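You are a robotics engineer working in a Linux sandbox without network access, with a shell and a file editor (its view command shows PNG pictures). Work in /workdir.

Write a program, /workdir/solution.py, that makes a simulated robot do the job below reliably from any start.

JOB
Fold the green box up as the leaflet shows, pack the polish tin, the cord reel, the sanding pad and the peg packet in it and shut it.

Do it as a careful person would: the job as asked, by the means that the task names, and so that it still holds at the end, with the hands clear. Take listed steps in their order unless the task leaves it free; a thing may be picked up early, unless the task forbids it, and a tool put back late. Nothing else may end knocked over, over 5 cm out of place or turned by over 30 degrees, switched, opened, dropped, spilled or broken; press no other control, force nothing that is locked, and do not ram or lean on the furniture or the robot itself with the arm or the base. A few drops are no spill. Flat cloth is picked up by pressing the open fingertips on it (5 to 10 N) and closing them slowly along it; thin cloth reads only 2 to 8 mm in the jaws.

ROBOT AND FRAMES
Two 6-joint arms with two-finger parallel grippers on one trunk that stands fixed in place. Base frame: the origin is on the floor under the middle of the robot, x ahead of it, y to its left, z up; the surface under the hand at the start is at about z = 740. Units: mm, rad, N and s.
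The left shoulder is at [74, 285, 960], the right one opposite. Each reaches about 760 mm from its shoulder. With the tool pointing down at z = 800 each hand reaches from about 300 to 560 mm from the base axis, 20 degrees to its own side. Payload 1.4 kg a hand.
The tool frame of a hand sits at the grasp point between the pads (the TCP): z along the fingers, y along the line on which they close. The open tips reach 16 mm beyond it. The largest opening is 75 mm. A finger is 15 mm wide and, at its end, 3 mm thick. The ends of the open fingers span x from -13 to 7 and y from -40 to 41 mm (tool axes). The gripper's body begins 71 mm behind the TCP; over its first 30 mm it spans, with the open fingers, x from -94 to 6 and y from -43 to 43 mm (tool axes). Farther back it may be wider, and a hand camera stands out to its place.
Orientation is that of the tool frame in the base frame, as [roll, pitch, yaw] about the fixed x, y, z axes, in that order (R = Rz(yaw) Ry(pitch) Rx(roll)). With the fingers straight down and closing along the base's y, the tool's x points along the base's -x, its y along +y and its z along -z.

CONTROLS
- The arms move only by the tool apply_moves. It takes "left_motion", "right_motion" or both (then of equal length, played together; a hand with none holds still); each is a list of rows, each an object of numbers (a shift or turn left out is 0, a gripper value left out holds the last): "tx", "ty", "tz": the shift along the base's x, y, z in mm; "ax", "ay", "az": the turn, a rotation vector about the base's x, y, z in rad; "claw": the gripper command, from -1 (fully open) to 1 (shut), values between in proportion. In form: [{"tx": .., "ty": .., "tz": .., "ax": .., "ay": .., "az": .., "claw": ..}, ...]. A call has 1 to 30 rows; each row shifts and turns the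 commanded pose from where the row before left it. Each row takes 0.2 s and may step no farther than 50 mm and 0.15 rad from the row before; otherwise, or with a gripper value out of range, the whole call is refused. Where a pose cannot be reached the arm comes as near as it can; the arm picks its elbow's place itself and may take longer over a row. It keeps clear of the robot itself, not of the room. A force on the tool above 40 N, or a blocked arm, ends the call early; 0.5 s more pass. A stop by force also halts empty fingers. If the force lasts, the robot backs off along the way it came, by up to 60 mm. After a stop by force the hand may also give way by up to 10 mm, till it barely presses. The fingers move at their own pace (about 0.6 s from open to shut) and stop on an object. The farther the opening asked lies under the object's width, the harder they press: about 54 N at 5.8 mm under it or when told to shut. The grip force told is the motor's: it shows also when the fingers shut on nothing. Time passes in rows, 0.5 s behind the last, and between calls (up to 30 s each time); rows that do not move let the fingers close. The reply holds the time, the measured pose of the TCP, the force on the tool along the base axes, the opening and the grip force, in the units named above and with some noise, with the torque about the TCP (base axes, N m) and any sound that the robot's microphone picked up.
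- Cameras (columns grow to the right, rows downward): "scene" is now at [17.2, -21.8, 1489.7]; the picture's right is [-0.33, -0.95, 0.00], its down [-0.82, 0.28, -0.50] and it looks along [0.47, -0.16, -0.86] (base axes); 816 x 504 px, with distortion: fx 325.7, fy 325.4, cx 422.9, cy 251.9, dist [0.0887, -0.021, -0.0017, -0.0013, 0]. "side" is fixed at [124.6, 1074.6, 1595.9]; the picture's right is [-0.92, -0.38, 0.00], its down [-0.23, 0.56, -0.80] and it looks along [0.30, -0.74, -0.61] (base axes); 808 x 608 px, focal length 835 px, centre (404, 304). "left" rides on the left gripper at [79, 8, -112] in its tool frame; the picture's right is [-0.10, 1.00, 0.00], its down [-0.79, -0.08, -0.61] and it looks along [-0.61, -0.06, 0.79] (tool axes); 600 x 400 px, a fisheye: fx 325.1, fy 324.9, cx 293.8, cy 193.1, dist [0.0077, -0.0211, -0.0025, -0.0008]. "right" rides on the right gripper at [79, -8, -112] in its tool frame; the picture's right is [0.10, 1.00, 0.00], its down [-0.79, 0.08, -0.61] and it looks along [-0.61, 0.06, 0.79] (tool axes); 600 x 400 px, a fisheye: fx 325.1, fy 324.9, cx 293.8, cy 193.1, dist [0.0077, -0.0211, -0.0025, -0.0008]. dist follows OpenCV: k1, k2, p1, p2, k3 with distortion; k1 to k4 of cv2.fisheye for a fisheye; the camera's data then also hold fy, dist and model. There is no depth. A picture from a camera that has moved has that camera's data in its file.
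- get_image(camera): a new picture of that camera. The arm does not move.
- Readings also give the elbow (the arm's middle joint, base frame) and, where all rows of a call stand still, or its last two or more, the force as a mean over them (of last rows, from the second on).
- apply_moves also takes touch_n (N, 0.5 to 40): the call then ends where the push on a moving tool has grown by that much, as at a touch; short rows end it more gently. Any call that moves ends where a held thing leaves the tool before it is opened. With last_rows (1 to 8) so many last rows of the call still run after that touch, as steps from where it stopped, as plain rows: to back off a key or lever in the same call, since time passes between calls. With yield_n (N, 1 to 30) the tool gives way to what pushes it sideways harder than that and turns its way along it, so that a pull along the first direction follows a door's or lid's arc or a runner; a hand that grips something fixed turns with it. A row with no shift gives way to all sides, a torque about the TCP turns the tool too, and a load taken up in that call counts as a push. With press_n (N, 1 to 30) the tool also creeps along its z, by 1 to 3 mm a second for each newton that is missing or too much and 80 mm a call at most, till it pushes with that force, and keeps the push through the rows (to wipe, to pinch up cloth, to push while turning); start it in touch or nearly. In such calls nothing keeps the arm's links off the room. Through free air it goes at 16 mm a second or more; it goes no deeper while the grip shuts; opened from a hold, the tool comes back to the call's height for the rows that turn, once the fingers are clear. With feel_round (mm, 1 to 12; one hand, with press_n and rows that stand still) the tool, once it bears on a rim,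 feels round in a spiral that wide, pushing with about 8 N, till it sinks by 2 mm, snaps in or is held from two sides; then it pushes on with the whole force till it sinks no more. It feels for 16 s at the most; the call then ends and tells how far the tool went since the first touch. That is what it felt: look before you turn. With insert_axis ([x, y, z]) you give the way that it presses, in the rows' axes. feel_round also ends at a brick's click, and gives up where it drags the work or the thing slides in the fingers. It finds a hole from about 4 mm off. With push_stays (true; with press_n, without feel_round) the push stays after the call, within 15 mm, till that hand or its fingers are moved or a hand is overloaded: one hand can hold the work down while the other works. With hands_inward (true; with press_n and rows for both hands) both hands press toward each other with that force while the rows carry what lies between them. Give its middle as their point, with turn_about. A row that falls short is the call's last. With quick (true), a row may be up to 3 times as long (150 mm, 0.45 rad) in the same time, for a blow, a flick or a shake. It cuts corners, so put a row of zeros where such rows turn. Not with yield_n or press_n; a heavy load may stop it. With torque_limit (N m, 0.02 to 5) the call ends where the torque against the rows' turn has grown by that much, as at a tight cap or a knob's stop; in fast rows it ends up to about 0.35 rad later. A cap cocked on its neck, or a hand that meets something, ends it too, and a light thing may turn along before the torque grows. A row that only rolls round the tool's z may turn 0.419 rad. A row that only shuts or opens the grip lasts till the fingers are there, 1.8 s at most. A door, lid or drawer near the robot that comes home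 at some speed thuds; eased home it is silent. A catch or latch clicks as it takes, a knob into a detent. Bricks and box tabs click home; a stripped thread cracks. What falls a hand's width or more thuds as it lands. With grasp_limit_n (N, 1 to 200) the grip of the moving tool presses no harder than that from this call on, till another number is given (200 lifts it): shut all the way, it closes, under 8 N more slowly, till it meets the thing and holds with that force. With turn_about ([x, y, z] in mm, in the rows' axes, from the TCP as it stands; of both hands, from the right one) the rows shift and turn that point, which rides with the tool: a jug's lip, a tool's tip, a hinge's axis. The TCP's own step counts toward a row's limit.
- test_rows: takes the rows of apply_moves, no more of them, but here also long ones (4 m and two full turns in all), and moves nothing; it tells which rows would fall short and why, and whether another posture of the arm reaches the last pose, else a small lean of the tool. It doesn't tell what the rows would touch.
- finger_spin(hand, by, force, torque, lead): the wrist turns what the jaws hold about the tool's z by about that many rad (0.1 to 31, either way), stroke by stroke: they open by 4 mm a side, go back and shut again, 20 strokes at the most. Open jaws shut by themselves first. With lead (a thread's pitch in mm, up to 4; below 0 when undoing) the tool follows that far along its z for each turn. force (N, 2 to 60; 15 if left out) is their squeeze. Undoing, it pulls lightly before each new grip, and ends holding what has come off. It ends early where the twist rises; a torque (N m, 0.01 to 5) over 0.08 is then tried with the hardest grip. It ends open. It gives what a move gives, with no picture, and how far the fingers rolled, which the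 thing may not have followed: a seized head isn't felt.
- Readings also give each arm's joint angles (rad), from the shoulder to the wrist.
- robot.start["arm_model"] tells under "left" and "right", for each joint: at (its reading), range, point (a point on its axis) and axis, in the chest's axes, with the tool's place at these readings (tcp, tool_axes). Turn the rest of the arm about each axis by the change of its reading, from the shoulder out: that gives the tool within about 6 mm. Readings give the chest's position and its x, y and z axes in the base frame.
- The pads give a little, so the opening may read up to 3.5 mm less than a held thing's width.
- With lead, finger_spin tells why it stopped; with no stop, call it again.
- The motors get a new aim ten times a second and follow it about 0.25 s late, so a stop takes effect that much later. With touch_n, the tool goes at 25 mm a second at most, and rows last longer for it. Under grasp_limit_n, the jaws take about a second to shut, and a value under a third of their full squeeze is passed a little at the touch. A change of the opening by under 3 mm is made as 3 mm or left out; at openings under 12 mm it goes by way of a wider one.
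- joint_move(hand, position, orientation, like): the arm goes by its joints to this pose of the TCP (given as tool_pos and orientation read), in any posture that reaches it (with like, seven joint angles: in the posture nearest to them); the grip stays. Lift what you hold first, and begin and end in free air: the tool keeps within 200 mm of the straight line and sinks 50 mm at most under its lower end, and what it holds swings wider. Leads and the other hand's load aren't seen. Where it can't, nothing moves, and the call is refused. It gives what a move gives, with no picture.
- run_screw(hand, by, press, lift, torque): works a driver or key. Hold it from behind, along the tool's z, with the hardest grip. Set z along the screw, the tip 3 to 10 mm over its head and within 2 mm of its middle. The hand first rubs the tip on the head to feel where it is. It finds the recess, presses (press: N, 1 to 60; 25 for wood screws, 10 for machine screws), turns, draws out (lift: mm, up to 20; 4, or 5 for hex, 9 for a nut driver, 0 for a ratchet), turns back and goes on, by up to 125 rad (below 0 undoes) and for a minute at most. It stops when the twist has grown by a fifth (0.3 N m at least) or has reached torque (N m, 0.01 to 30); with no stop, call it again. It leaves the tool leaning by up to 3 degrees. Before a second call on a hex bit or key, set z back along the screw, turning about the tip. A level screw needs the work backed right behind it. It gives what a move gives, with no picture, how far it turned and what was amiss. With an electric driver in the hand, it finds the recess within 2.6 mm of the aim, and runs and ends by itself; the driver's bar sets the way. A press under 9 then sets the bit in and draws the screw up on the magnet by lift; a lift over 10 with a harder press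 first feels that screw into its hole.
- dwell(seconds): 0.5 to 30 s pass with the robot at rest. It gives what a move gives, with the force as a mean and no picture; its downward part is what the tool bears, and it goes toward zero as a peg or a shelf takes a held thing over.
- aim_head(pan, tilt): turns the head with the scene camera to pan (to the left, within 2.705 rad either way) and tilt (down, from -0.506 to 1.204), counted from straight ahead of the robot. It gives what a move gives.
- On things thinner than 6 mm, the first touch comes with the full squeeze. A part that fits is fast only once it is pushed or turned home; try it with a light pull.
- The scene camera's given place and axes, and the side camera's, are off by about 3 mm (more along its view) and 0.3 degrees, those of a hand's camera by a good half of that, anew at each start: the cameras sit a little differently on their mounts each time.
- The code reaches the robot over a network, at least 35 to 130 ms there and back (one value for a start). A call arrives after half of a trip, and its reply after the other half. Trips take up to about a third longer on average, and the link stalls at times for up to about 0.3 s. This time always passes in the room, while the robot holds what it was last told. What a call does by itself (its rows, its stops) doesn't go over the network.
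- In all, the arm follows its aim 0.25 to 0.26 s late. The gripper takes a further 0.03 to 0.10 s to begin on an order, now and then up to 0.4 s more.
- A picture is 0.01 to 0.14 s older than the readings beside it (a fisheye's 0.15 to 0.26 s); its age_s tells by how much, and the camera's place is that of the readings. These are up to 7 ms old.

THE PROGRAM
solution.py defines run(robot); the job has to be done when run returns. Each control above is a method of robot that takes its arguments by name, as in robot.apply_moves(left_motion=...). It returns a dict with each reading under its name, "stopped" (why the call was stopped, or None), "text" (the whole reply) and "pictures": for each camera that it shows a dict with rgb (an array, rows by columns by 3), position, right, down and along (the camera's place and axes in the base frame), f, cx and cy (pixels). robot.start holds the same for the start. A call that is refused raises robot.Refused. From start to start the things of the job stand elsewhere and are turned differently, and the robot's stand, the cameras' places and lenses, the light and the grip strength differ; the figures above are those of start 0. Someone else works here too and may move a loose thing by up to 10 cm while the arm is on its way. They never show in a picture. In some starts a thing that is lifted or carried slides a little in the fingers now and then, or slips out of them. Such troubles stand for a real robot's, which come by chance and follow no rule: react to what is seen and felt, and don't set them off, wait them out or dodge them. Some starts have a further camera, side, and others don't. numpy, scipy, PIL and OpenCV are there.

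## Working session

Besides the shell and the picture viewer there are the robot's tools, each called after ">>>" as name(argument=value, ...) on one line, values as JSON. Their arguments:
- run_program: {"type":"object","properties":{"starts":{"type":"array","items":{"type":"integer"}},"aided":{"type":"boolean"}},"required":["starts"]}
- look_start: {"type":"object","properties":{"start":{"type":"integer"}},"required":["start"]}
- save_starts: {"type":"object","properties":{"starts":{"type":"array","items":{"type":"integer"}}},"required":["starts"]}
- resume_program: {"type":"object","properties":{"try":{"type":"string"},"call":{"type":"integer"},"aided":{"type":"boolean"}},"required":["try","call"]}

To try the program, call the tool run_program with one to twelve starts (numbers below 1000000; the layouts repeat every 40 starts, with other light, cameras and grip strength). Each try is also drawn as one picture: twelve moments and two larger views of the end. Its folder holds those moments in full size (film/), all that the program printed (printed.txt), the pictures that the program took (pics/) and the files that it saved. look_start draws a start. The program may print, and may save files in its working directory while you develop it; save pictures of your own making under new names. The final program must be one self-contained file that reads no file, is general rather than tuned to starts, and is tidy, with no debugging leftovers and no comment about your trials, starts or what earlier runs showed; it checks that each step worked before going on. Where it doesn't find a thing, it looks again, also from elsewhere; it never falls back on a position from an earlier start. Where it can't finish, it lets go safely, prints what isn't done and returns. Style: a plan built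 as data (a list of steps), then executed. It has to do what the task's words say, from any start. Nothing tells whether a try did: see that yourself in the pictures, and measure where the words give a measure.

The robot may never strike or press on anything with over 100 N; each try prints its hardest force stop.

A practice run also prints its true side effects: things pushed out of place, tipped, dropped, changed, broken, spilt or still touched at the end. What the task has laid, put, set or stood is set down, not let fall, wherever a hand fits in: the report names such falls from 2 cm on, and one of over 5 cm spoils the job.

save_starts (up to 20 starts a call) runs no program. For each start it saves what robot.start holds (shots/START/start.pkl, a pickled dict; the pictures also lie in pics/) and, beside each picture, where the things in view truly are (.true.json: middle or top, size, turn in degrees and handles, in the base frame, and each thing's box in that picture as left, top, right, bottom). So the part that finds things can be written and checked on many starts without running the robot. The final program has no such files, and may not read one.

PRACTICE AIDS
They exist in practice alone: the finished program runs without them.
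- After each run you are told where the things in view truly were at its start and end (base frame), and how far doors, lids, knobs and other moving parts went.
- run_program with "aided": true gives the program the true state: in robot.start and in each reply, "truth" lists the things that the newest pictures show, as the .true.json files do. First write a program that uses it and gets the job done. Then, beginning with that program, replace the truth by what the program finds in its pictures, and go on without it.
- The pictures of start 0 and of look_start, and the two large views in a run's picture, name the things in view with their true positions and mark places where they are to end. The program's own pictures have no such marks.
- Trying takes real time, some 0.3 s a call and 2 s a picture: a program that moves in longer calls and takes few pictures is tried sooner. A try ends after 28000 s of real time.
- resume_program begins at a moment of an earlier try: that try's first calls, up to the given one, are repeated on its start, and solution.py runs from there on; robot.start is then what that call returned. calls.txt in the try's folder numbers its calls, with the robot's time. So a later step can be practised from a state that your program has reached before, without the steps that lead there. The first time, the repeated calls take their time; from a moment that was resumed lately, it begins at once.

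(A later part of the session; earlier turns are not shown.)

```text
truly, at the end (base frame, mm): green box middle [515.0, 271.0, 741.0], turned -171.0 degrees; polish tin middle [540.0, -179.0, 750.0], turned 77.0 degrees; green box inside top [515.0, 270.0, 743.0], turned -171.0 degrees; cord reel middle [428.0, -191.0, 751.0], turned 71.0 degrees; sanding pad middle [414.0, -86.0, 750.0], turned -136.0 degrees; peg packet middle [494.0, -270.0, 750.0], turned 31.0 degrees; green box right front ear middle [388.0, 365.0, 742.0], turned to 1.1 degrees (shut 90.0, open 0.0); green box inner wall middle [489.0, 434.0, 742.0], turned to -0.0 degrees (shut 90.0, open 0.0); green box right side middle [406.0, 254.0, 742.0], turned to 0.0 degrees (shut 90.0, open 0.0); green box wall top middle [493.0, 408.0, 742.0], turned to -0.0 degrees (shut 90.0, open 0.0); green box front wall middle [497.0, 381.0, 742.0], turned to 0.1 degrees (shut 90.0, open 0.0); green box right back ear middle [424.0, 145.0, 742.0], turned to 0.5 degrees (shut 90.0, open 0.0); green box left front ear middle [606.0, 400.0, 742.0], turned to 0.2 degrees (shut 90.0, open 0.0); green work shorts middle [552.0, -664.0, 768.0], its own corners (two of the hem, then the upper outer ends) [[609.0, -610.0, 741.0], [590.0, -759.0, 741.0], [544.0, -699.0, 764.0], [487.0, -526.0, 742.0]], the middle of its top edge [555.0, -585.0, 766.0], 22% lying open; green box back wall middle [533.0, 162.0, 742.0], turned to 0.0 degrees (shut 90.0, open 0.0); green box left side middle [624.0, 289.0, 742.0], turned to 0.0 degrees (shut 90.0, open 0.0)
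truly, parts that move: green box right back ear turns from 90 (shut) to 0 (open) degrees: 0 at the start, 0 to 0.5 on the way, 0.5 at the end; green box right side turns from 90 (shut) to 0 (open) degrees: 0 at the start, -0.3 to 10.4 on the way, 0 at the end; green box right lid wing turns from 90 (shut) to 0 (open) degrees: 0 at the start, 0 to 0 on the way, 0 at the end; green box back wall turns from 90 (shut) to 0 (open) degrees: -0 at the start, -0 to 0.1 on the way, 0 at the end; green box right front ear turns from 90 (shut) to 0 (open) degrees: -0 at the start, -0 to 1.1 on the way, 1.1 at the end; green box lid turns from 90 (shut) to 0 (open) degrees: 0 at the start, 0 to 0 on the way, 0 at the end; green box front wall turns from 90 (shut) to 0 (open) degrees: -0 at the start, -0 to 0.1 on the way, 0.1 at the end; green box lid flap turns from 90 (shut) to 0 (open) degrees: 0 at the start, 0 to 0 on the way, 0 at the end

start 41: the program ran to its end; ended at 275 s after 169 calls; force stops 0; side effects: none; picture: runs/094_start41/film.png
truly, at the start (base frame, mm): green box middle [478.0, 145.0, 741.0], turned 33.0 degrees; polish tin middle [526.0, -293.0, 750.0], turned 59.0 degrees; green box inside top [477.0, 146.0, 743.0], turned 33.0 degrees; cord reel middle [496.0, -125.0, 751.0], turned -90.0 degrees; sanding pad middle [407.0, -238.0, 750.0], turned -100.0 degrees; peg packet middle [729.0, -161.0, 750.0], turned -149.0 degrees; green box left side middle [385.0, 84.0, 741.0], turned to 0.0 degrees (shut 90.0, open 0.0); green box left back ear middle [325.0, 176.0, 741.0], turned to 0.0 degrees (shut 90.0, open 0.0); green box back wall middle [417.0, 237.0, 741.0], turned to -0.0 degrees (shut 90.0, open 0.0); green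 box left front ear middle [447.0, -10.0, 741.0], turned to -0.0 degrees (shut 90.0, open 0.0); green box left lid wing middle [273.0, 273.0, 741.0], turned to 0.0 degrees (shut 90.0, open 0.0); green box lid middle [359.0, 326.0, 741.0], turned to -0.0 degrees (shut 90.0, open 0.0); green box front wall middle [539.0, 52.0, 741.0], turned to -0.0 degrees (shut 90.0, open 0.0); green box wall top middle [554.0, 29.0, 741.0], turned to -0.0 degrees (shut 90.0, open 0.0); green box inner wall middle [569.0, 7.0, 741.0], turned to 0.0 degrees (shut 90.0, open 0.0); green box right side middle [570.0, 206.0, 741.0], turned to 0.0 degrees (shut 90.0, open 0.0)
truly, at the end (base frame, mm): green box middle [468.0, 143.0, 742.0], turned 32.0 degrees; polish tin middle [526.0, -293.0, 750.0], turned 59.0 degrees; green box inside top [467.0, 145.0, 743.0], turned 32.0 degrees; cord reel middle [496.0, -125.0, 751.0], turned -90.0 degrees; sanding pad middle [407.0, -238.0, 750.0], turned -100.0 degrees; peg packet middle [729.0, -161.0, 750.0], turned -149.0 degrees; green box lid flap middle [300.0, 412.0, 741.0], turned to 0.0 degrees (shut 90.0, open 0.0); green box lid middle [353.0, 327.0, 741.0], turned to 0.0 degrees (shut 90.0, open 0.0); green box left lid wing middle [266.0, 276.0, 742.0], turned to 0.0 degrees (shut 90.0, open 0.0); green box right lid wing middle [437.0, 383.0, 742.0], turned to 0.0 degrees (shut 90.0, open 0.0); green box back wall middle [409.0, 237.0, 742.0], turned to -0.0 degrees (shut 90.0, open 0.0); green box left back ear middle [316.0, 178.0, 742.0], turned to 0.8 degrees (shut 90.0, open 0.0); green box right back ear middle [503.0, 295.0, 742.0], turned to 0.9 degrees (shut 90.0, open 0.0); green box left side middle [374.0, 85.0,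 742.0], turned to 0.1 degrees (shut 90.0, open 0.0); green work shorts middle [552.0, -664.0, 768.0], its own corners (two of the hem, then the upper outer ends) [[609.0, -610.0, 741.0], [590.0, -759.0, 741.0], [544.0, -699.0, 764.0], [487.0, -526.0, 742.0]], the middle of its top edge [555.0, -585.0, 766.0], 22% lying open; green box right side middle [561.0, 202.0, 742.0], turned to 0.3 degrees (shut 90.0, open 0.0)
truly, parts that move: green box left side turns from 90 (shut) to 0 (open) degrees: 0 at the start, -0.2 to 7.8 on the way, 0.1 at the end; green box left back ear turns from 90 (shut) to 0 (open) degrees: 0 at the start, 0 to 0.8 on the way, 0.8 at the end; green box back wall turns from 90 (shut) to 0 (open) degrees: -0 at the start, -0 to 0.3 on the way, -0 at the end; green box left front ear turns from 90 (shut) to 0 (open) degrees: -0 at the start, -0 to 0.4 on the way, 0.4 at the end; green box left lid wing turns from 90 (shut) to 0 (open) degrees: 0 at the start, 0 to 0 on the way, 0 at the end; green box lid turns from 90 (shut) to 0 (open) degrees: -0 at the start, -0.2 to -0 on the way, 0 at the end; green box front wall turns from 90 (shut) to 0 (open) degrees: -0 at the start, -0.1 to 0.3 on the way, -0 at the end; green box wall top turns from 90 (shut) to 0 (open) degrees: -0 at the start, -0 to 3.3 on the way, 1.3 at the end

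start 43: the program ran to its end; ended at 292 s after 180 calls; force stops 0; side effects: none; picture: runs/094_start43/film.png
truly, at the start (base frame, mm): green box middle [389.0, 83.0, 741.0], turned 12.0 degrees; polish tin middle [288.0, -312.0, 750.0], turned -24.0 degrees; green box inside top [389.0, 85.0, 743.0], turned 12.0 degrees; cord reel middle [212.0, -73.0, 751.0], turned 159.0 degrees; sanding pad middle [358.0, -189.0, 750.0], turned 105.0 degrees; peg packet middle [473.0, -190.0, 750.0], turned 149.0 degrees; green box left side middle [281.0, 61.0, 741.0], turned to 0.0 degrees (shut 90.0, open 0.0); green box left front ear middle [303.0, -49.0, 741.0], turned to -0.0 degrees (shut 90.0, open 0.0); green box left back ear middle [258.0, 169.0, 741.0], turned to 0.0 degrees (shut 90.0, open 0.0); green box front wall middle [411.0, -25.0, 741.0], turned to -0.0 degrees (shut 90.0, open 0.0); green box inner wall middle [422.0, -79.0, 741.0], turned to 0.0 degrees (shut 90.0, open 0.0); green box wall top middle [417.0, -52.0, 741.0], turned to -0.0 degrees (shut 90.0, open 0.0); green box back wall middle [366.0, 192.0, 741.0], turned to -0.0 degrees (shut 90.0, open 0.0); green box right side middle [497.0, 106.0, 741.0], turned to 0.0 degrees (shut 90.0, open 0.0); green box left lid wing middle [246.0, 278.0, 741.0], turned to 0.0 degrees (shut 90.0, open 0.0); green box right front ear middle [520.0, -5.0, 741.0], turned to -0.0 degrees (shut 90.0, open 0.0)
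truly, at the end (base frame, mm): green box middle [389.0, 81.0, 742.0], turned 11.0 degrees; polish tin middle [288.0, -312.0, 750.0], turned -24.0 degrees; green box inside top [389.0, 83.0, 743.0], turned 11.0 degrees; cord reel middle [212.0, -73.0, 751.0], turned 159.0 degrees; sanding pad middle [358.0, -189.0, 750.0], turned 105.0 degrees; peg packet middle [473.0, -190.0, 750.0], turned 149.0 degrees; green box lid flap middle [330.0, 393.0, 742.0], turned to 0.2 degrees (shut 90.0, open 0.0); green box lid middle [349.0, 294.0, 741.0], turned to 0.0 degrees (shut 90.0, open 0.0); green box left lid wing middle [249.0, 278.0, 742.0], turned to 0.2 degrees (shut 90.0, open 0.0); green box right lid wing middle [447.0, 316.0, 742.0], turned to 0.3 degrees (shut 90.0, open 0.0); green box back wall middle [369.0, 190.0, 742.0], turned to -0.0 degrees (shut 90.0, open 0.0); green box left back ear middle [260.0, 169.0, 742.0], turned to 0.0 degrees (shut 90.0, open 0.0); green box right back ear middle [477.0, 210.0, 742.0], turned to 0.1 degrees (shut 90.0, open 0.0); green work shorts middle [402.0, -714.0, 768.0], its own corners (two of the hem, then the upper outer ends) [[459.0, -660.0, 741.0], [440.0, -809.0, 741.0], [394.0, -749.0, 764.0], [337.0, -576.0, 742.0]], the middle of its top edge [405.0, -635.0, 766.0], 22% lying open; green box left side middle [281.0, 61.0, 742.0], turned to 0.2 degrees (shut 90.0, open 0.0); green box inner wall middle [420.0, -81.0, 742.0], turned to 0.8 degrees (shut 90.0, open 0.0)
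truly, parts that move: green box left side turns from 90 (shut) to 0 (open) degrees: 0 at the start, 0 to 0.2 on the way, 0.2 at the end; green box left front ear turns from 90 (shut) to 0 (open) degrees: -0 at the start, -0 to 0.1 on the way, 0.1 at the end; green box left back ear turns from 90 (shut) to 0 (open) degrees: 0 at the start, 0 to 0.1 on the way, 0 at the end; green box front wall turns from 90 (shut) to 0 (open) degrees: -0 at the start, -0.2 to 0.1 on the way, 0 at the end; green box inner wall turns from 90 (shut) to 0 (open) degrees: 0 at the start, 0 to 4.7 on the way, 0.8 at the end; green box wall top turns from 90 (shut) to 0 (open) degrees: -0 at the start, -0.1 to 5.2 on the way, 1.4 at the end; green box back wall turns from 90 (shut) to 0 (open) degrees: -0 at the start, -0.1 to 0.1 on the way, -0 at the end; green box right side turns from 90 (shut) to 0 (open) degrees: 0 at the start, -0.1 to 10.1 on the way, 0.2 at the end

start 5: the program ran to its end; ended at 275 s after 181 calls; force stops 0; side effects: none; picture: runs/094_start5/film.png
truly, at the start (base frame, mm): green box middle [301.0, 270.0, 741.0], turned -10.0 degrees; polish tin middle [435.0, -77.0, 750.0], turned 142.0 degrees; green box inside top [301.0, 272.0, 743.0], turned -10.0 degrees; cord reel middle [338.0, -93.0, 751.0], turned -70.0 degrees; sanding pad middle [286.0, 9.0, 750.0], turned -18.0 degrees; peg packet middle [385.0, -195.0, 750.0], turned 112.0 degrees; green box front wall middle [282.0, 161.0, 741.0], turned to -0.0 degrees (shut 90.0, open 0.0); green box right side middle [410.0, 251.0, 741.0], turned to 0.0 degrees (shut 90.0, open 0.0); green box wall top middle [278.0, 134.0, 741.0], turned to -0.0 degrees (shut 90.0, open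 0.0); green box right front ear middle [391.0, 141.0, 741.0], turned to -0.0 degrees (shut 90.0, open 0.0); green box inner wall middle [273.0, 107.0, 741.0], turned to 0.0 degrees (shut 90.0, open 0.0); green box left side middle [192.0, 289.0, 741.0], turned to 0.0 degrees (shut 90.0, open 0.0); green box back wall middle [320.0, 379.0, 741.0], turned to -0.0 degrees (shut 90.0, open 0.0); green box left front ear middle [173.0, 178.0, 741.0], turned to -0.0 degrees (shut 90.0, open 0.0); green box right back ear middle [428.0, 360.0, 741.0], turned to 0.0 degrees (shut 90.0, open 0.0); green box left back ear middle [211.0, 397.0, 741.0], turned to 0.0 degrees (shut 90.0, open 0.0)
truly, at the end (base frame, mm): green box middle [300.0, 273.0, 742.0], turned -9.0 degrees; polish tin middle [435.0, -77.0, 750.0], turned 142.0 degrees; green box inside top [300.0, 274.0, 743.0], turned -9.0 degrees; cord reel middle [338.0, -93.0, 751.0], turned -70.0 degrees; sanding pad middle [286.0, 9.0, 750.0], turned -18.0 degrees; peg packet middle [385.0, -195.0, 750.0], turned 112.0 degrees; green box back wall middle [318.0, 382.0, 742.0], turned to -0.2 degrees (shut 90.0, open 0.0); green box left back ear middle [209.0, 399.0, 742.0], turned to 0.2 degrees (shut 90.0, open 0.0); green box lid middle [335.0, 486.0, 741.0], turned to 0.1 degrees (shut 90.0, open 0.0); green box left lid wing middle [236.0, 505.0, 742.0], turned to 0.2 degrees (shut 90.0, open 0.0); green work shorts middle [402.0, -514.0, 768.0], its own corners (two of the hem, then the upper outer ends) [[459.0, -460.0, 741.0], [440.0, -609.0, 741.0], [394.0, -549.0, 764.0], [337.0, -376.0, 742.0]], the middle of its top edge [405.0, -435.0, 766.0], 22% lying open; green box right back ear middle [427.0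, 363.0, 742.0], turned to 0.3 degrees (shut 90.0, open 0.0); green box right lid wing middle [435.0, 473.0, 742.0], turned to 0.3 degrees (shut 90.0, open 0.0); green box left side middle [191.0, 291.0, 742.0], turned to 0.3 degrees (shut 90.0, open 0.0); green box lid flap middle [351.0, 586.0, 742.0], turned to 0.3 degrees (shut 90.0, open 0.0); green box right side middle [409.0, 255.0, 742.0], turned to 0.4 degrees (shut 90.0, open 0.0)
truly, parts that move: green box front wall turns from 90 (shut) to 0 (open) degrees: -0 at the start, -0 to 0.2 on the way, 0.1 at the end; green box right side turns from 90 (shut) to 0 (open) degrees: 0 at the start, 0 to 9.4 on the way, 0.4 at the end; green box wall top turns from 90 (shut) to 0 (open) degrees: -0 at the start, -0 to -0 on the way, -0 at the end; green box right front ear turns from 90 (shut) to 0 (open) degrees: -0 at the start, -0 to -0 on the way, 0 at the end; green box inner wall turns from 90 (shut) to 0 (open) degrees: 0 at the start, 0 to 0 on the way, -0 at the end; green box left side turns from 90 (shut) to 0 (open) degrees: 0 at the start, 0 to 0.3 on the way, 0.3 at the end; green box back wall turns from 90 (shut) to 0 (open) degrees: -0 at the start, -0.2 to 0.1 on the way, -0.2 at the end; green box left front ear turns from 90 (shut) to 0 (open) degrees: -0 at the start, -0 to -0 on the way, -0 at the end

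start 56: the program ran to its end; ended at 276 s after 182 calls; force stops 0; side effects: none; picture: runs/094_start56/film.png
truly, at the start (base frame, mm): green box middle [333.0, 174.0, 741.0], turned -13.0 degrees; polish tin middle [330.0, -79.0, 750.0], turned 138.0 degrees; green box inside top [333.0, 176.0, 743.0], turned -13.0 degrees; cord reel middle [392.0, -190.0, 751.0], turned -136.0 degrees; sanding pad middle [490.0, -65.0, 750.0], turned -12.0 degrees; peg packet middle [615.0, -132.0, 750.0], turned -173.0 degrees; green box front wall middle [307.0, 66.0, 741.0], turned to -0.0 degrees (shut 90.0, open 0.0); green box wall top middle [301.0, 40.0, 741.0], turned to -0.0 degrees (shut 90.0, open 0.0); green box inner wall middle [295.0, 14.0, 741.0], turned to 0.0 degrees (shut 90.0, open 0.0); green box left side middle [225.0, 200.0, 741.0], turned to 0.0 degrees (shut 90.0, open 0.0); green box left front ear middle [199.0, 91.0, 741.0], turned to -0.0 degrees (shut 90.0, open 0.0); green box right side middle [441.0, 149.0, 741.0], turned to 0.0 degrees (shut 90.0, open 0.0); green box right front ear middle [414.0, 39.0, 741.0], turned to -0.0 degrees (shut 90.0, open 0.0); green box back wall middle [359.0, 282.0, 741.0], turned to -0.0 degrees (shut 90.0, open 0.0); green box left back ear middle [251.0, 307.0, 741.0], turned to 0.0 degrees (shut 90.0, open 0.0); green box right back ear middle [466.0, 256.0, 741.0], turned to 0.0 degrees (shut 90.0, open 0.0)
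truly, at the end (base frame, mm): green box middle [332.0, 176.0, 742.0], turned -13.0 degrees; polish tin middle [330.0, -79.0, 750.0], turned 138.0 degrees; green box inside top [332.0, 178.0, 743.0], turned -13.0 degrees; cord reel middle [392.0, -190.0, 751.0], turned -136.0 degrees; sanding pad middle [490.0, -65.0, 750.0], turned -12.0 degrees; peg packet middle [615.0, -132.0, 750.0], turned -173.0 degrees; green box left lid wing middle [283.0, 413.0, 742.0], turned to 0.2 degrees (shut 90.0, open 0.0); green box lid middle [380.0, 387.0, 741.0], turned to 0.0 degrees (shut 90.0, open 0.0); green box left back ear middle [249.0, 309.0, 742.0], turned to 0.3 degrees (shut 90.0, open 0.0); green box lid flap middle [403.0, 486.0, 742.0], turned to 0.2 degrees (shut 90.0, open 0.0); green box back wall middle [357.0, 284.0, 742.0], turned to -0.0 degrees (shut 90.0, open 0.0); green box right lid wing middle [479.0, 368.0, 742.0], turned to 0.5 degrees (shut 90.0, open 0.0); green box left side middle [224.0, 201.0, 742.0], turned to 0.3 degrees (shut 90.0, open 0.0); green work shorts middle [452.0, -614.0, 768.0], its own corners (two of the hem, then the upper outer ends) [[509.0, -560.0, 741.0], [490.0, -709.0, 741.0], [444.0, -649.0, 764.0], [387.0, -476.0, 742.0]], the middle of its top edge [455.0, -535.0, 766.0], 22% lying open; green box right back ear middle [464.0, 259.0, 742.0], turned to 0.1 degrees (shut 90.0, open 0.0); green box right side middle [440.0, 152.0, 742.0], turned to 0.3 degrees (shut 90.0, open 0.0)
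truly, parts that move: green box front wall turns from 90 (shut) to 0 (open) degrees: -0 at the start, -0 to 0.1 on the way, 0 at the end; green box wall top turns from 90 (shut) to 0 (open) degrees: -0 at the start, -0 to -0 on the way, -0 at the end; green box inner wall turns from 90 (shut) to 0 (open) degrees: 0 at the start, 0 to 0 on the way, -0 at the end; green box left side turns from 90 (shut) to 0 (open) degrees: 0 at the start, 0 to 0.3 on the way, 0.3 at the end; green box left front ear turns from 90 (shut) to 0 (open) degrees: -0 at the start, -0 to -0 on the way, -0 at the end; green box right side turns from 90 (shut) to 0 (open) degrees: 0 at the start, 0 to 9.7 on the way, 0.3 at the end; green box right front ear turns from 90 (shut) to 0 (open) degrees: -0 at the start, -0 to -0 on the way, 0 at the end; green box back wall turns from 90 (shut) to 0 (open) degrees: -0 at the start, -0.1 to 0.1 on the way, -0 at the end
```

```bash
cd /workdir && grep -h FLAP runs/094_*/out.txt
```

```text
[90] FLAP fs  l 5  6/69/23   8/71/26   9/67/23   0/25/11   9/67/23   9/64/21   8/69/25  
[133] FLAP ns  l 5  6/69/20   7/68/18   6/72/23   8/65/17   8/67/19   0/4/0     0/16/6   
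[166] FLAP IW  r 28 stop      stop      stop      stop      stop      stop      6/67/28  
[91] FLAP fs  l 5  8/68/25   8/68/24   10/66/23  9/70/28   9/63/20   10/64/23  9/67/26  
[134] FLAP IW  r 5  7/64/22   9/65/24   6/67/27   8/62/21   8/62/23   10/57/16  8/68/28  
[177] FLAP fw  l 5  9/64/29   10/60/23  10/58/27  12/55/23  11/53/21  10/48/17  11/56/25 
[91] FLAP fs  l 5  7/69/23   8/68/22   10/65/21  9/64/20   9/62/18   10/61/17  8/66/24  
[134] FLAP ns  l 5  8/69/15   8/68/15   8/66/15   0/16/-1   8/68/17   0/18/-4   0/21/1   
[177] FLAP IW  r 16 7/66/24   10/65/23  8/63/21   10/63/21  10/59/18  0/23/9    8/66/24  
[90] FLAP fs  l 5  8/68/21   9/67/20   9/66/20   10/65/18  10/62/16  10/58/12  8/60/16  
[133] FLAP ns  l 5  8/67/15   9/65/15   9/66/18   10/62/12  10/64/16  0/14/1    0/13/4   
[176] FLAP IW  l 5  8/67/27   9/65/25   10/66/26  10/65/23  10/59/19  10/60/20  10/68/28 
[91] FLAP fs  l 5  8/69/28   9/60/20   9/60/20   8/56/16   8/51/11   8/49/7    8/55/14  
[135] FLAP fw  l 5  8/64/31   9/61/33   10/60/32  10/57/28  10/53/21  10/52/20  10/59/33 
[178] FLAP tuc l 5  8/64/29   9/61/26   10/60/25  10/57/21  10/54/20  10/51/16  10/59/24 
[91] FLAP fs  l 5  7/67/21   8/67/22   8/66/20   8/67/22   9/64/20   9/60/16   9/67/23  
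[132] FLAP ns  l 5  stop      7/68/16   7/69/19   0/25/0    8/63/14   9/58/8    8/68/17  
[175] FLAP IW  l 5  8/70/28   10/69/28  10/65/25  11/63/22  10/58/19  10/57/16  9/60/20  
[91] FLAP fs  l 5  8/69/20   9/64/15   9/61/14   10/56/9   8/52/5    9/50/2    8/56/9   
[136] FLAP fw  l 5  9/64/29   9/61/27   9/58/25   11/56/23  10/50/17  10/50/15  9/56/25  
[179] FLAP tuc l 5  8/66/22   10/63/21  11/65/24  11/64/22  11/59/19  11/59/17  10/65/24 
[90] FLAP fs  l 16 6/70/28   7/69/26   8/68/26   0/22/9    8/64/24   9/62/20   7/68/26  
[133] FLAP ns  l 5  6/69/17   7/70/19   6/68/18   0/26/4    8/67/17   8/58/7    8/70/18  
[176] FLAP fw  l 5  8/63/25   11/63/23  10/62/23  11/59/18  11/56/18  10/53/16  11/59/22 
[91] FLAP fs  l 5  9/66/8    9/61/5    9/59/6    10/60/4   9/55/2    0/0/-9    10/62/8  
[91] FLAP fs  l 5  9/69/24   9/62/19   9/61/19   8/54/10   7/51/8    8/48/4    7/53/10  
[134] FLAP ns  l 5  8/68/11   9/60/3    9/62/10   10/57/3   9/56/4    10/54/0   10/63/8  
[177] FLAP IW  l 5  6/66/20   10/68/22  8/69/24   9/66/20   9/66/21   11/61/15  9/65/20  
```

```bash
cd /workdir && cat tmp/pl.py && python3 tmp/pl.py 093 | cut -c1-260
```

```text
import re, sys, glob
for d in sorted(glob.glob(f'runs/{sys.argv[1]}_*')):
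    out = open(d + '/out.txt').read().split('\n'); mv = {}
    for l in open(d + '/moves.txt'):
        m = re.match(r'\[(\d+)\] [LR] (\d+) .* o ([\d.]+)', l)
        if m: mv[int(m.group(1))] = (int(m.group(2)), float(m.group(3)), l)
    ev = [(int(re.match(r'\[(\d+)\]', l).group(1)), l) for l in out if re.match(r'\[(\d+)\]', l)]
    step = ''
    for i, (n, l) in enumerate(ev):
        if '===' in l: step = l.split()[2]
        if 'pinch_up' in l:
            end = next((m for m, k in ev[i + 1:] if 'track' in k or 'TROUBLE' in k), n + 60); bad = any('TROUBLE' in k for m, k in ev[i + 1:] if m == end)
            s = []
            for m in range(n + 2, end + 1):
                if m in mv:
                    rows, o, t = mv[m]
                    if rows == 5 and 'push' in t: s.append(f'| {o:.0f}')
                    elif 'push' in t and o < 60 and rows in (4, 10, 9): s.append(f'{o:.0f}')
                    if 1.2 < o < 4: break
            print(d[-7:].strip('_'), step, n, 'BAD' if bad else 'ok', ' '.join(s)[:130])
start41 3 77 ok | 69 43 | 74 | 69 58 41 24 2
start41 6 182 BAD | 69 43 | 72 44 | 73 | 71 41 | 74 | 69 35 | 70
start41 6 254 ok | 69 49 | 69 56 | 62 58 53 43 23 2
start41 13 416 ok | 67 45 | 70 51 | 64 57 54 43 25 3
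start41 15 512 ok | 65 53 | 66 44 | 61 57 47 30 25 25 25 25 25 25 12 | 54 9 3
start41 16 558 BAD | 63 3
start41 16 611 ok | 64 38 | 69 36 | 68 | 61 37 | 49 48 42 38 28 12 3
start41 17 664 ok | 66 56 | 66 48 | 60 49 24 13 | 44 11 3
start43 3 113 ok | 70 36 | 73 44 | 74 | 74 56 | 73 58 46 20 13 | 50 | 55 36 14 2
start43 6 243 ok | 68 40 | 72 44 | 74 | 70 46 | 58 50 45 40 30 16 2
start43 13 413 BAD | 65 20 0 | 57 0 | 56 42 26 0 | 58 0 | 60 41 24 0 | 60 10 0 | 62 44 27 0
start43 13 465 ok | 63 48 | 63 48 | 60 56 53 50 48 46 37 22 2
start43 15 668 BAD | 65 35 | 69 | 65 30 | 62 60 | 67 52 | 64 58 56 | 57 39 | 57 49 32 22 19
start43 16 729 ok | 64 42 | 66 44 | 55 50 38 25 8 2
start43 17 756 ok | 64 54 | 65 49 | 60 49 31 24 21 | 52 9 3
start44 3 90 BAD | 71 44 | 73 42 | 62 42 27 0 | 61 17 0 | 53 37 9 0 | 58 14 0 | 57 33 19 0
start44 3 137 BAD | 69 41 | 70 35 | 69 48 24 0 | 74 43 | 72 38 | 74 44 | 72 54 33 14 0
start44 3 201 ok | 68 53 | 70 53 | 67 58 48 22 2
start49 3 101 BAD | 70 40 | 60 17 0 | 57 37 0 | 53 0 | 57 41 23 0 | 56 9 0 | 64 50 30 13 0
start49 3 150 BAD | 68 17 0 | 55 14 0 | 55 39 19 0 | 57 12 0 | 57 40 23 0 | 60 19 0 | 59 43 27 0
start49 3 199 ok | 68 59 | 63 48 | 57 51 44 37 23 3
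start49 6 311 ok | 68 57 | 69 50 | 61 58 50 39 14 3
start49 13 495 ok | 69 50 | 72 55 | 65 60 56 45 29 11 3
start49 15 581 ok | 65 40 | 69 35 | 71 | 70 53 | 68 57 50 32 23 2
start49 16 625 ok | 62 52 | 59 43 | 53 44 38 28 7 3
start49 17 652 ok | 64 51 | 65 41 | 52 44 22 3
start5 3 100 ok | 67 42 | 71 40 | 74 | 68 48 | 60 56 50 43 31 12 2
start5 6 280 ok | 66 43 | 74 52 | 71 59 51 42 24 2
start5 13 456 ok | 65 36 | 72 50 | 67 58 55 25 2
start5 15 562 ok | 64 42 | 67 49 | 62 57 52 46 18 2
start5 16 597 ok | 65 42 | 67 48 | 57 56 48 36 19 2
start5 17 624 ok | 62 45 | 62 38 | 52 41 23 2
start50 3 101 BAD | 70 40 | 68 28 0 | 62 48 35 18 0 | 51 | 64 50 30 16 0 | 61 14 0 | 62 48 34 15 0
start50 3 150 BAD | 70 24 0 | 48 | 58 44 30 11 0 | 57 14 0 | 62 47 32 14 0 | 62 17 0 | 62 26 0
start50 3 198 ok | 66 35 | 72 53 | 69 58 56 45 30 18 8
start50 6 313 BAD | 72 45 | 67 28 0 | 48 29 8 0 | 60 14 0 | 55 40 23 1 | 56 0 | 60 44 30 0
start50 6 369 BAD | 73 46 | 64 21 0 | 57 42 25 0 | 58 15 0 | 62 48 32 14 0 | 59 16 0 | 60 42 16 0
start50 6 427 BAD | 70 47 | 54 12 0 | 57 40 20 0 | 58 18 0 | 57 46 30 1 | 57 16 0 | 55 44 28 1
start56 3 93 ok | 68 | 66 52 | 56 52 45 36 18 2
start59 3 114 BAD | 70 17 0 | 61 20 0 | 60 47 27 0 | 60 19 0 | 62 49 37 20 0 | 53 11 0 | 64 49 36 17 0
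start59 3 165 ok | 71 | 70 49 | 65 59 52 38 21 3
start59 6 269 ok | 67 46 | 72 58 | 64 55 47 35 14 2
start59 13 434 BAD | 74 48 | 62 20 0 | 62 43 29 11 0 | 62 19 0 | 62 47 34 18 0 | 61 18 0 | 61 46 32 16 0
start59 13 481 ok | 72 49 | 66 49 | 62 60 58 55 49 37 15 | 57 42 | 49 46 35 19 3
start59 15 587 BAD | 67 40 | 70 39 | 72 | 63 22 0 | 56 40 23 0 | 56 15 0 | 56 39 14 0
start59 15 647 ok | 67 50 | 65 49 | 59 54 40 22 15 | 52 10 3
start59 16 688 ok | 64 49 | 59 45 | 56 48 38 23 3
start59 17 714 ok | 62 55 | 64 50 | 58 51 23 17 | 56 20 3
start65 3 101 BAD | 71 39 | 61 16 0 | 57 43 22 0 | 56 6 0 | 59 46 29 0 | 53 4 0 | 56 42 23 0
start65 3 149 ok | 71 | 69 53 | 60 55 44 32 12 2
start65 6 272 ok | 70 | 70 55 | 66 58 45 29 19 15 | 60 21 2
start65 13 440 ok | 69 49 | 67 48 | 63 57 51 28 7 3
start65 15 536 ok | 66 55 | 66 50 | 58 55 39 23 2
start65 16 571 ok | 62 46 | 55 36 | 55 43 35 25 9 2
start65 17 607 ok | 64 56 | 65 49 | 60 55 41 22 17 | 57 20 2
start75 3 99 BAD | 69 34 | 73 42 | 63 51 31 14 0 | 56 0 | 55 40 14 0 | 53 11 0 | 57 39 21 0
start75 3 146 BAD | 72 38 | 62 18 0 | 59 42 23 0 | 56 15 0 | 42 24 0 | 60 19 0 | 61 30 12 0
start75 3 198 BAD | 65 18 0 | 57 6 0 | 56 40 22 0 | 55 11 0 | 54 37 14 0 | 55 0 | 72
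```

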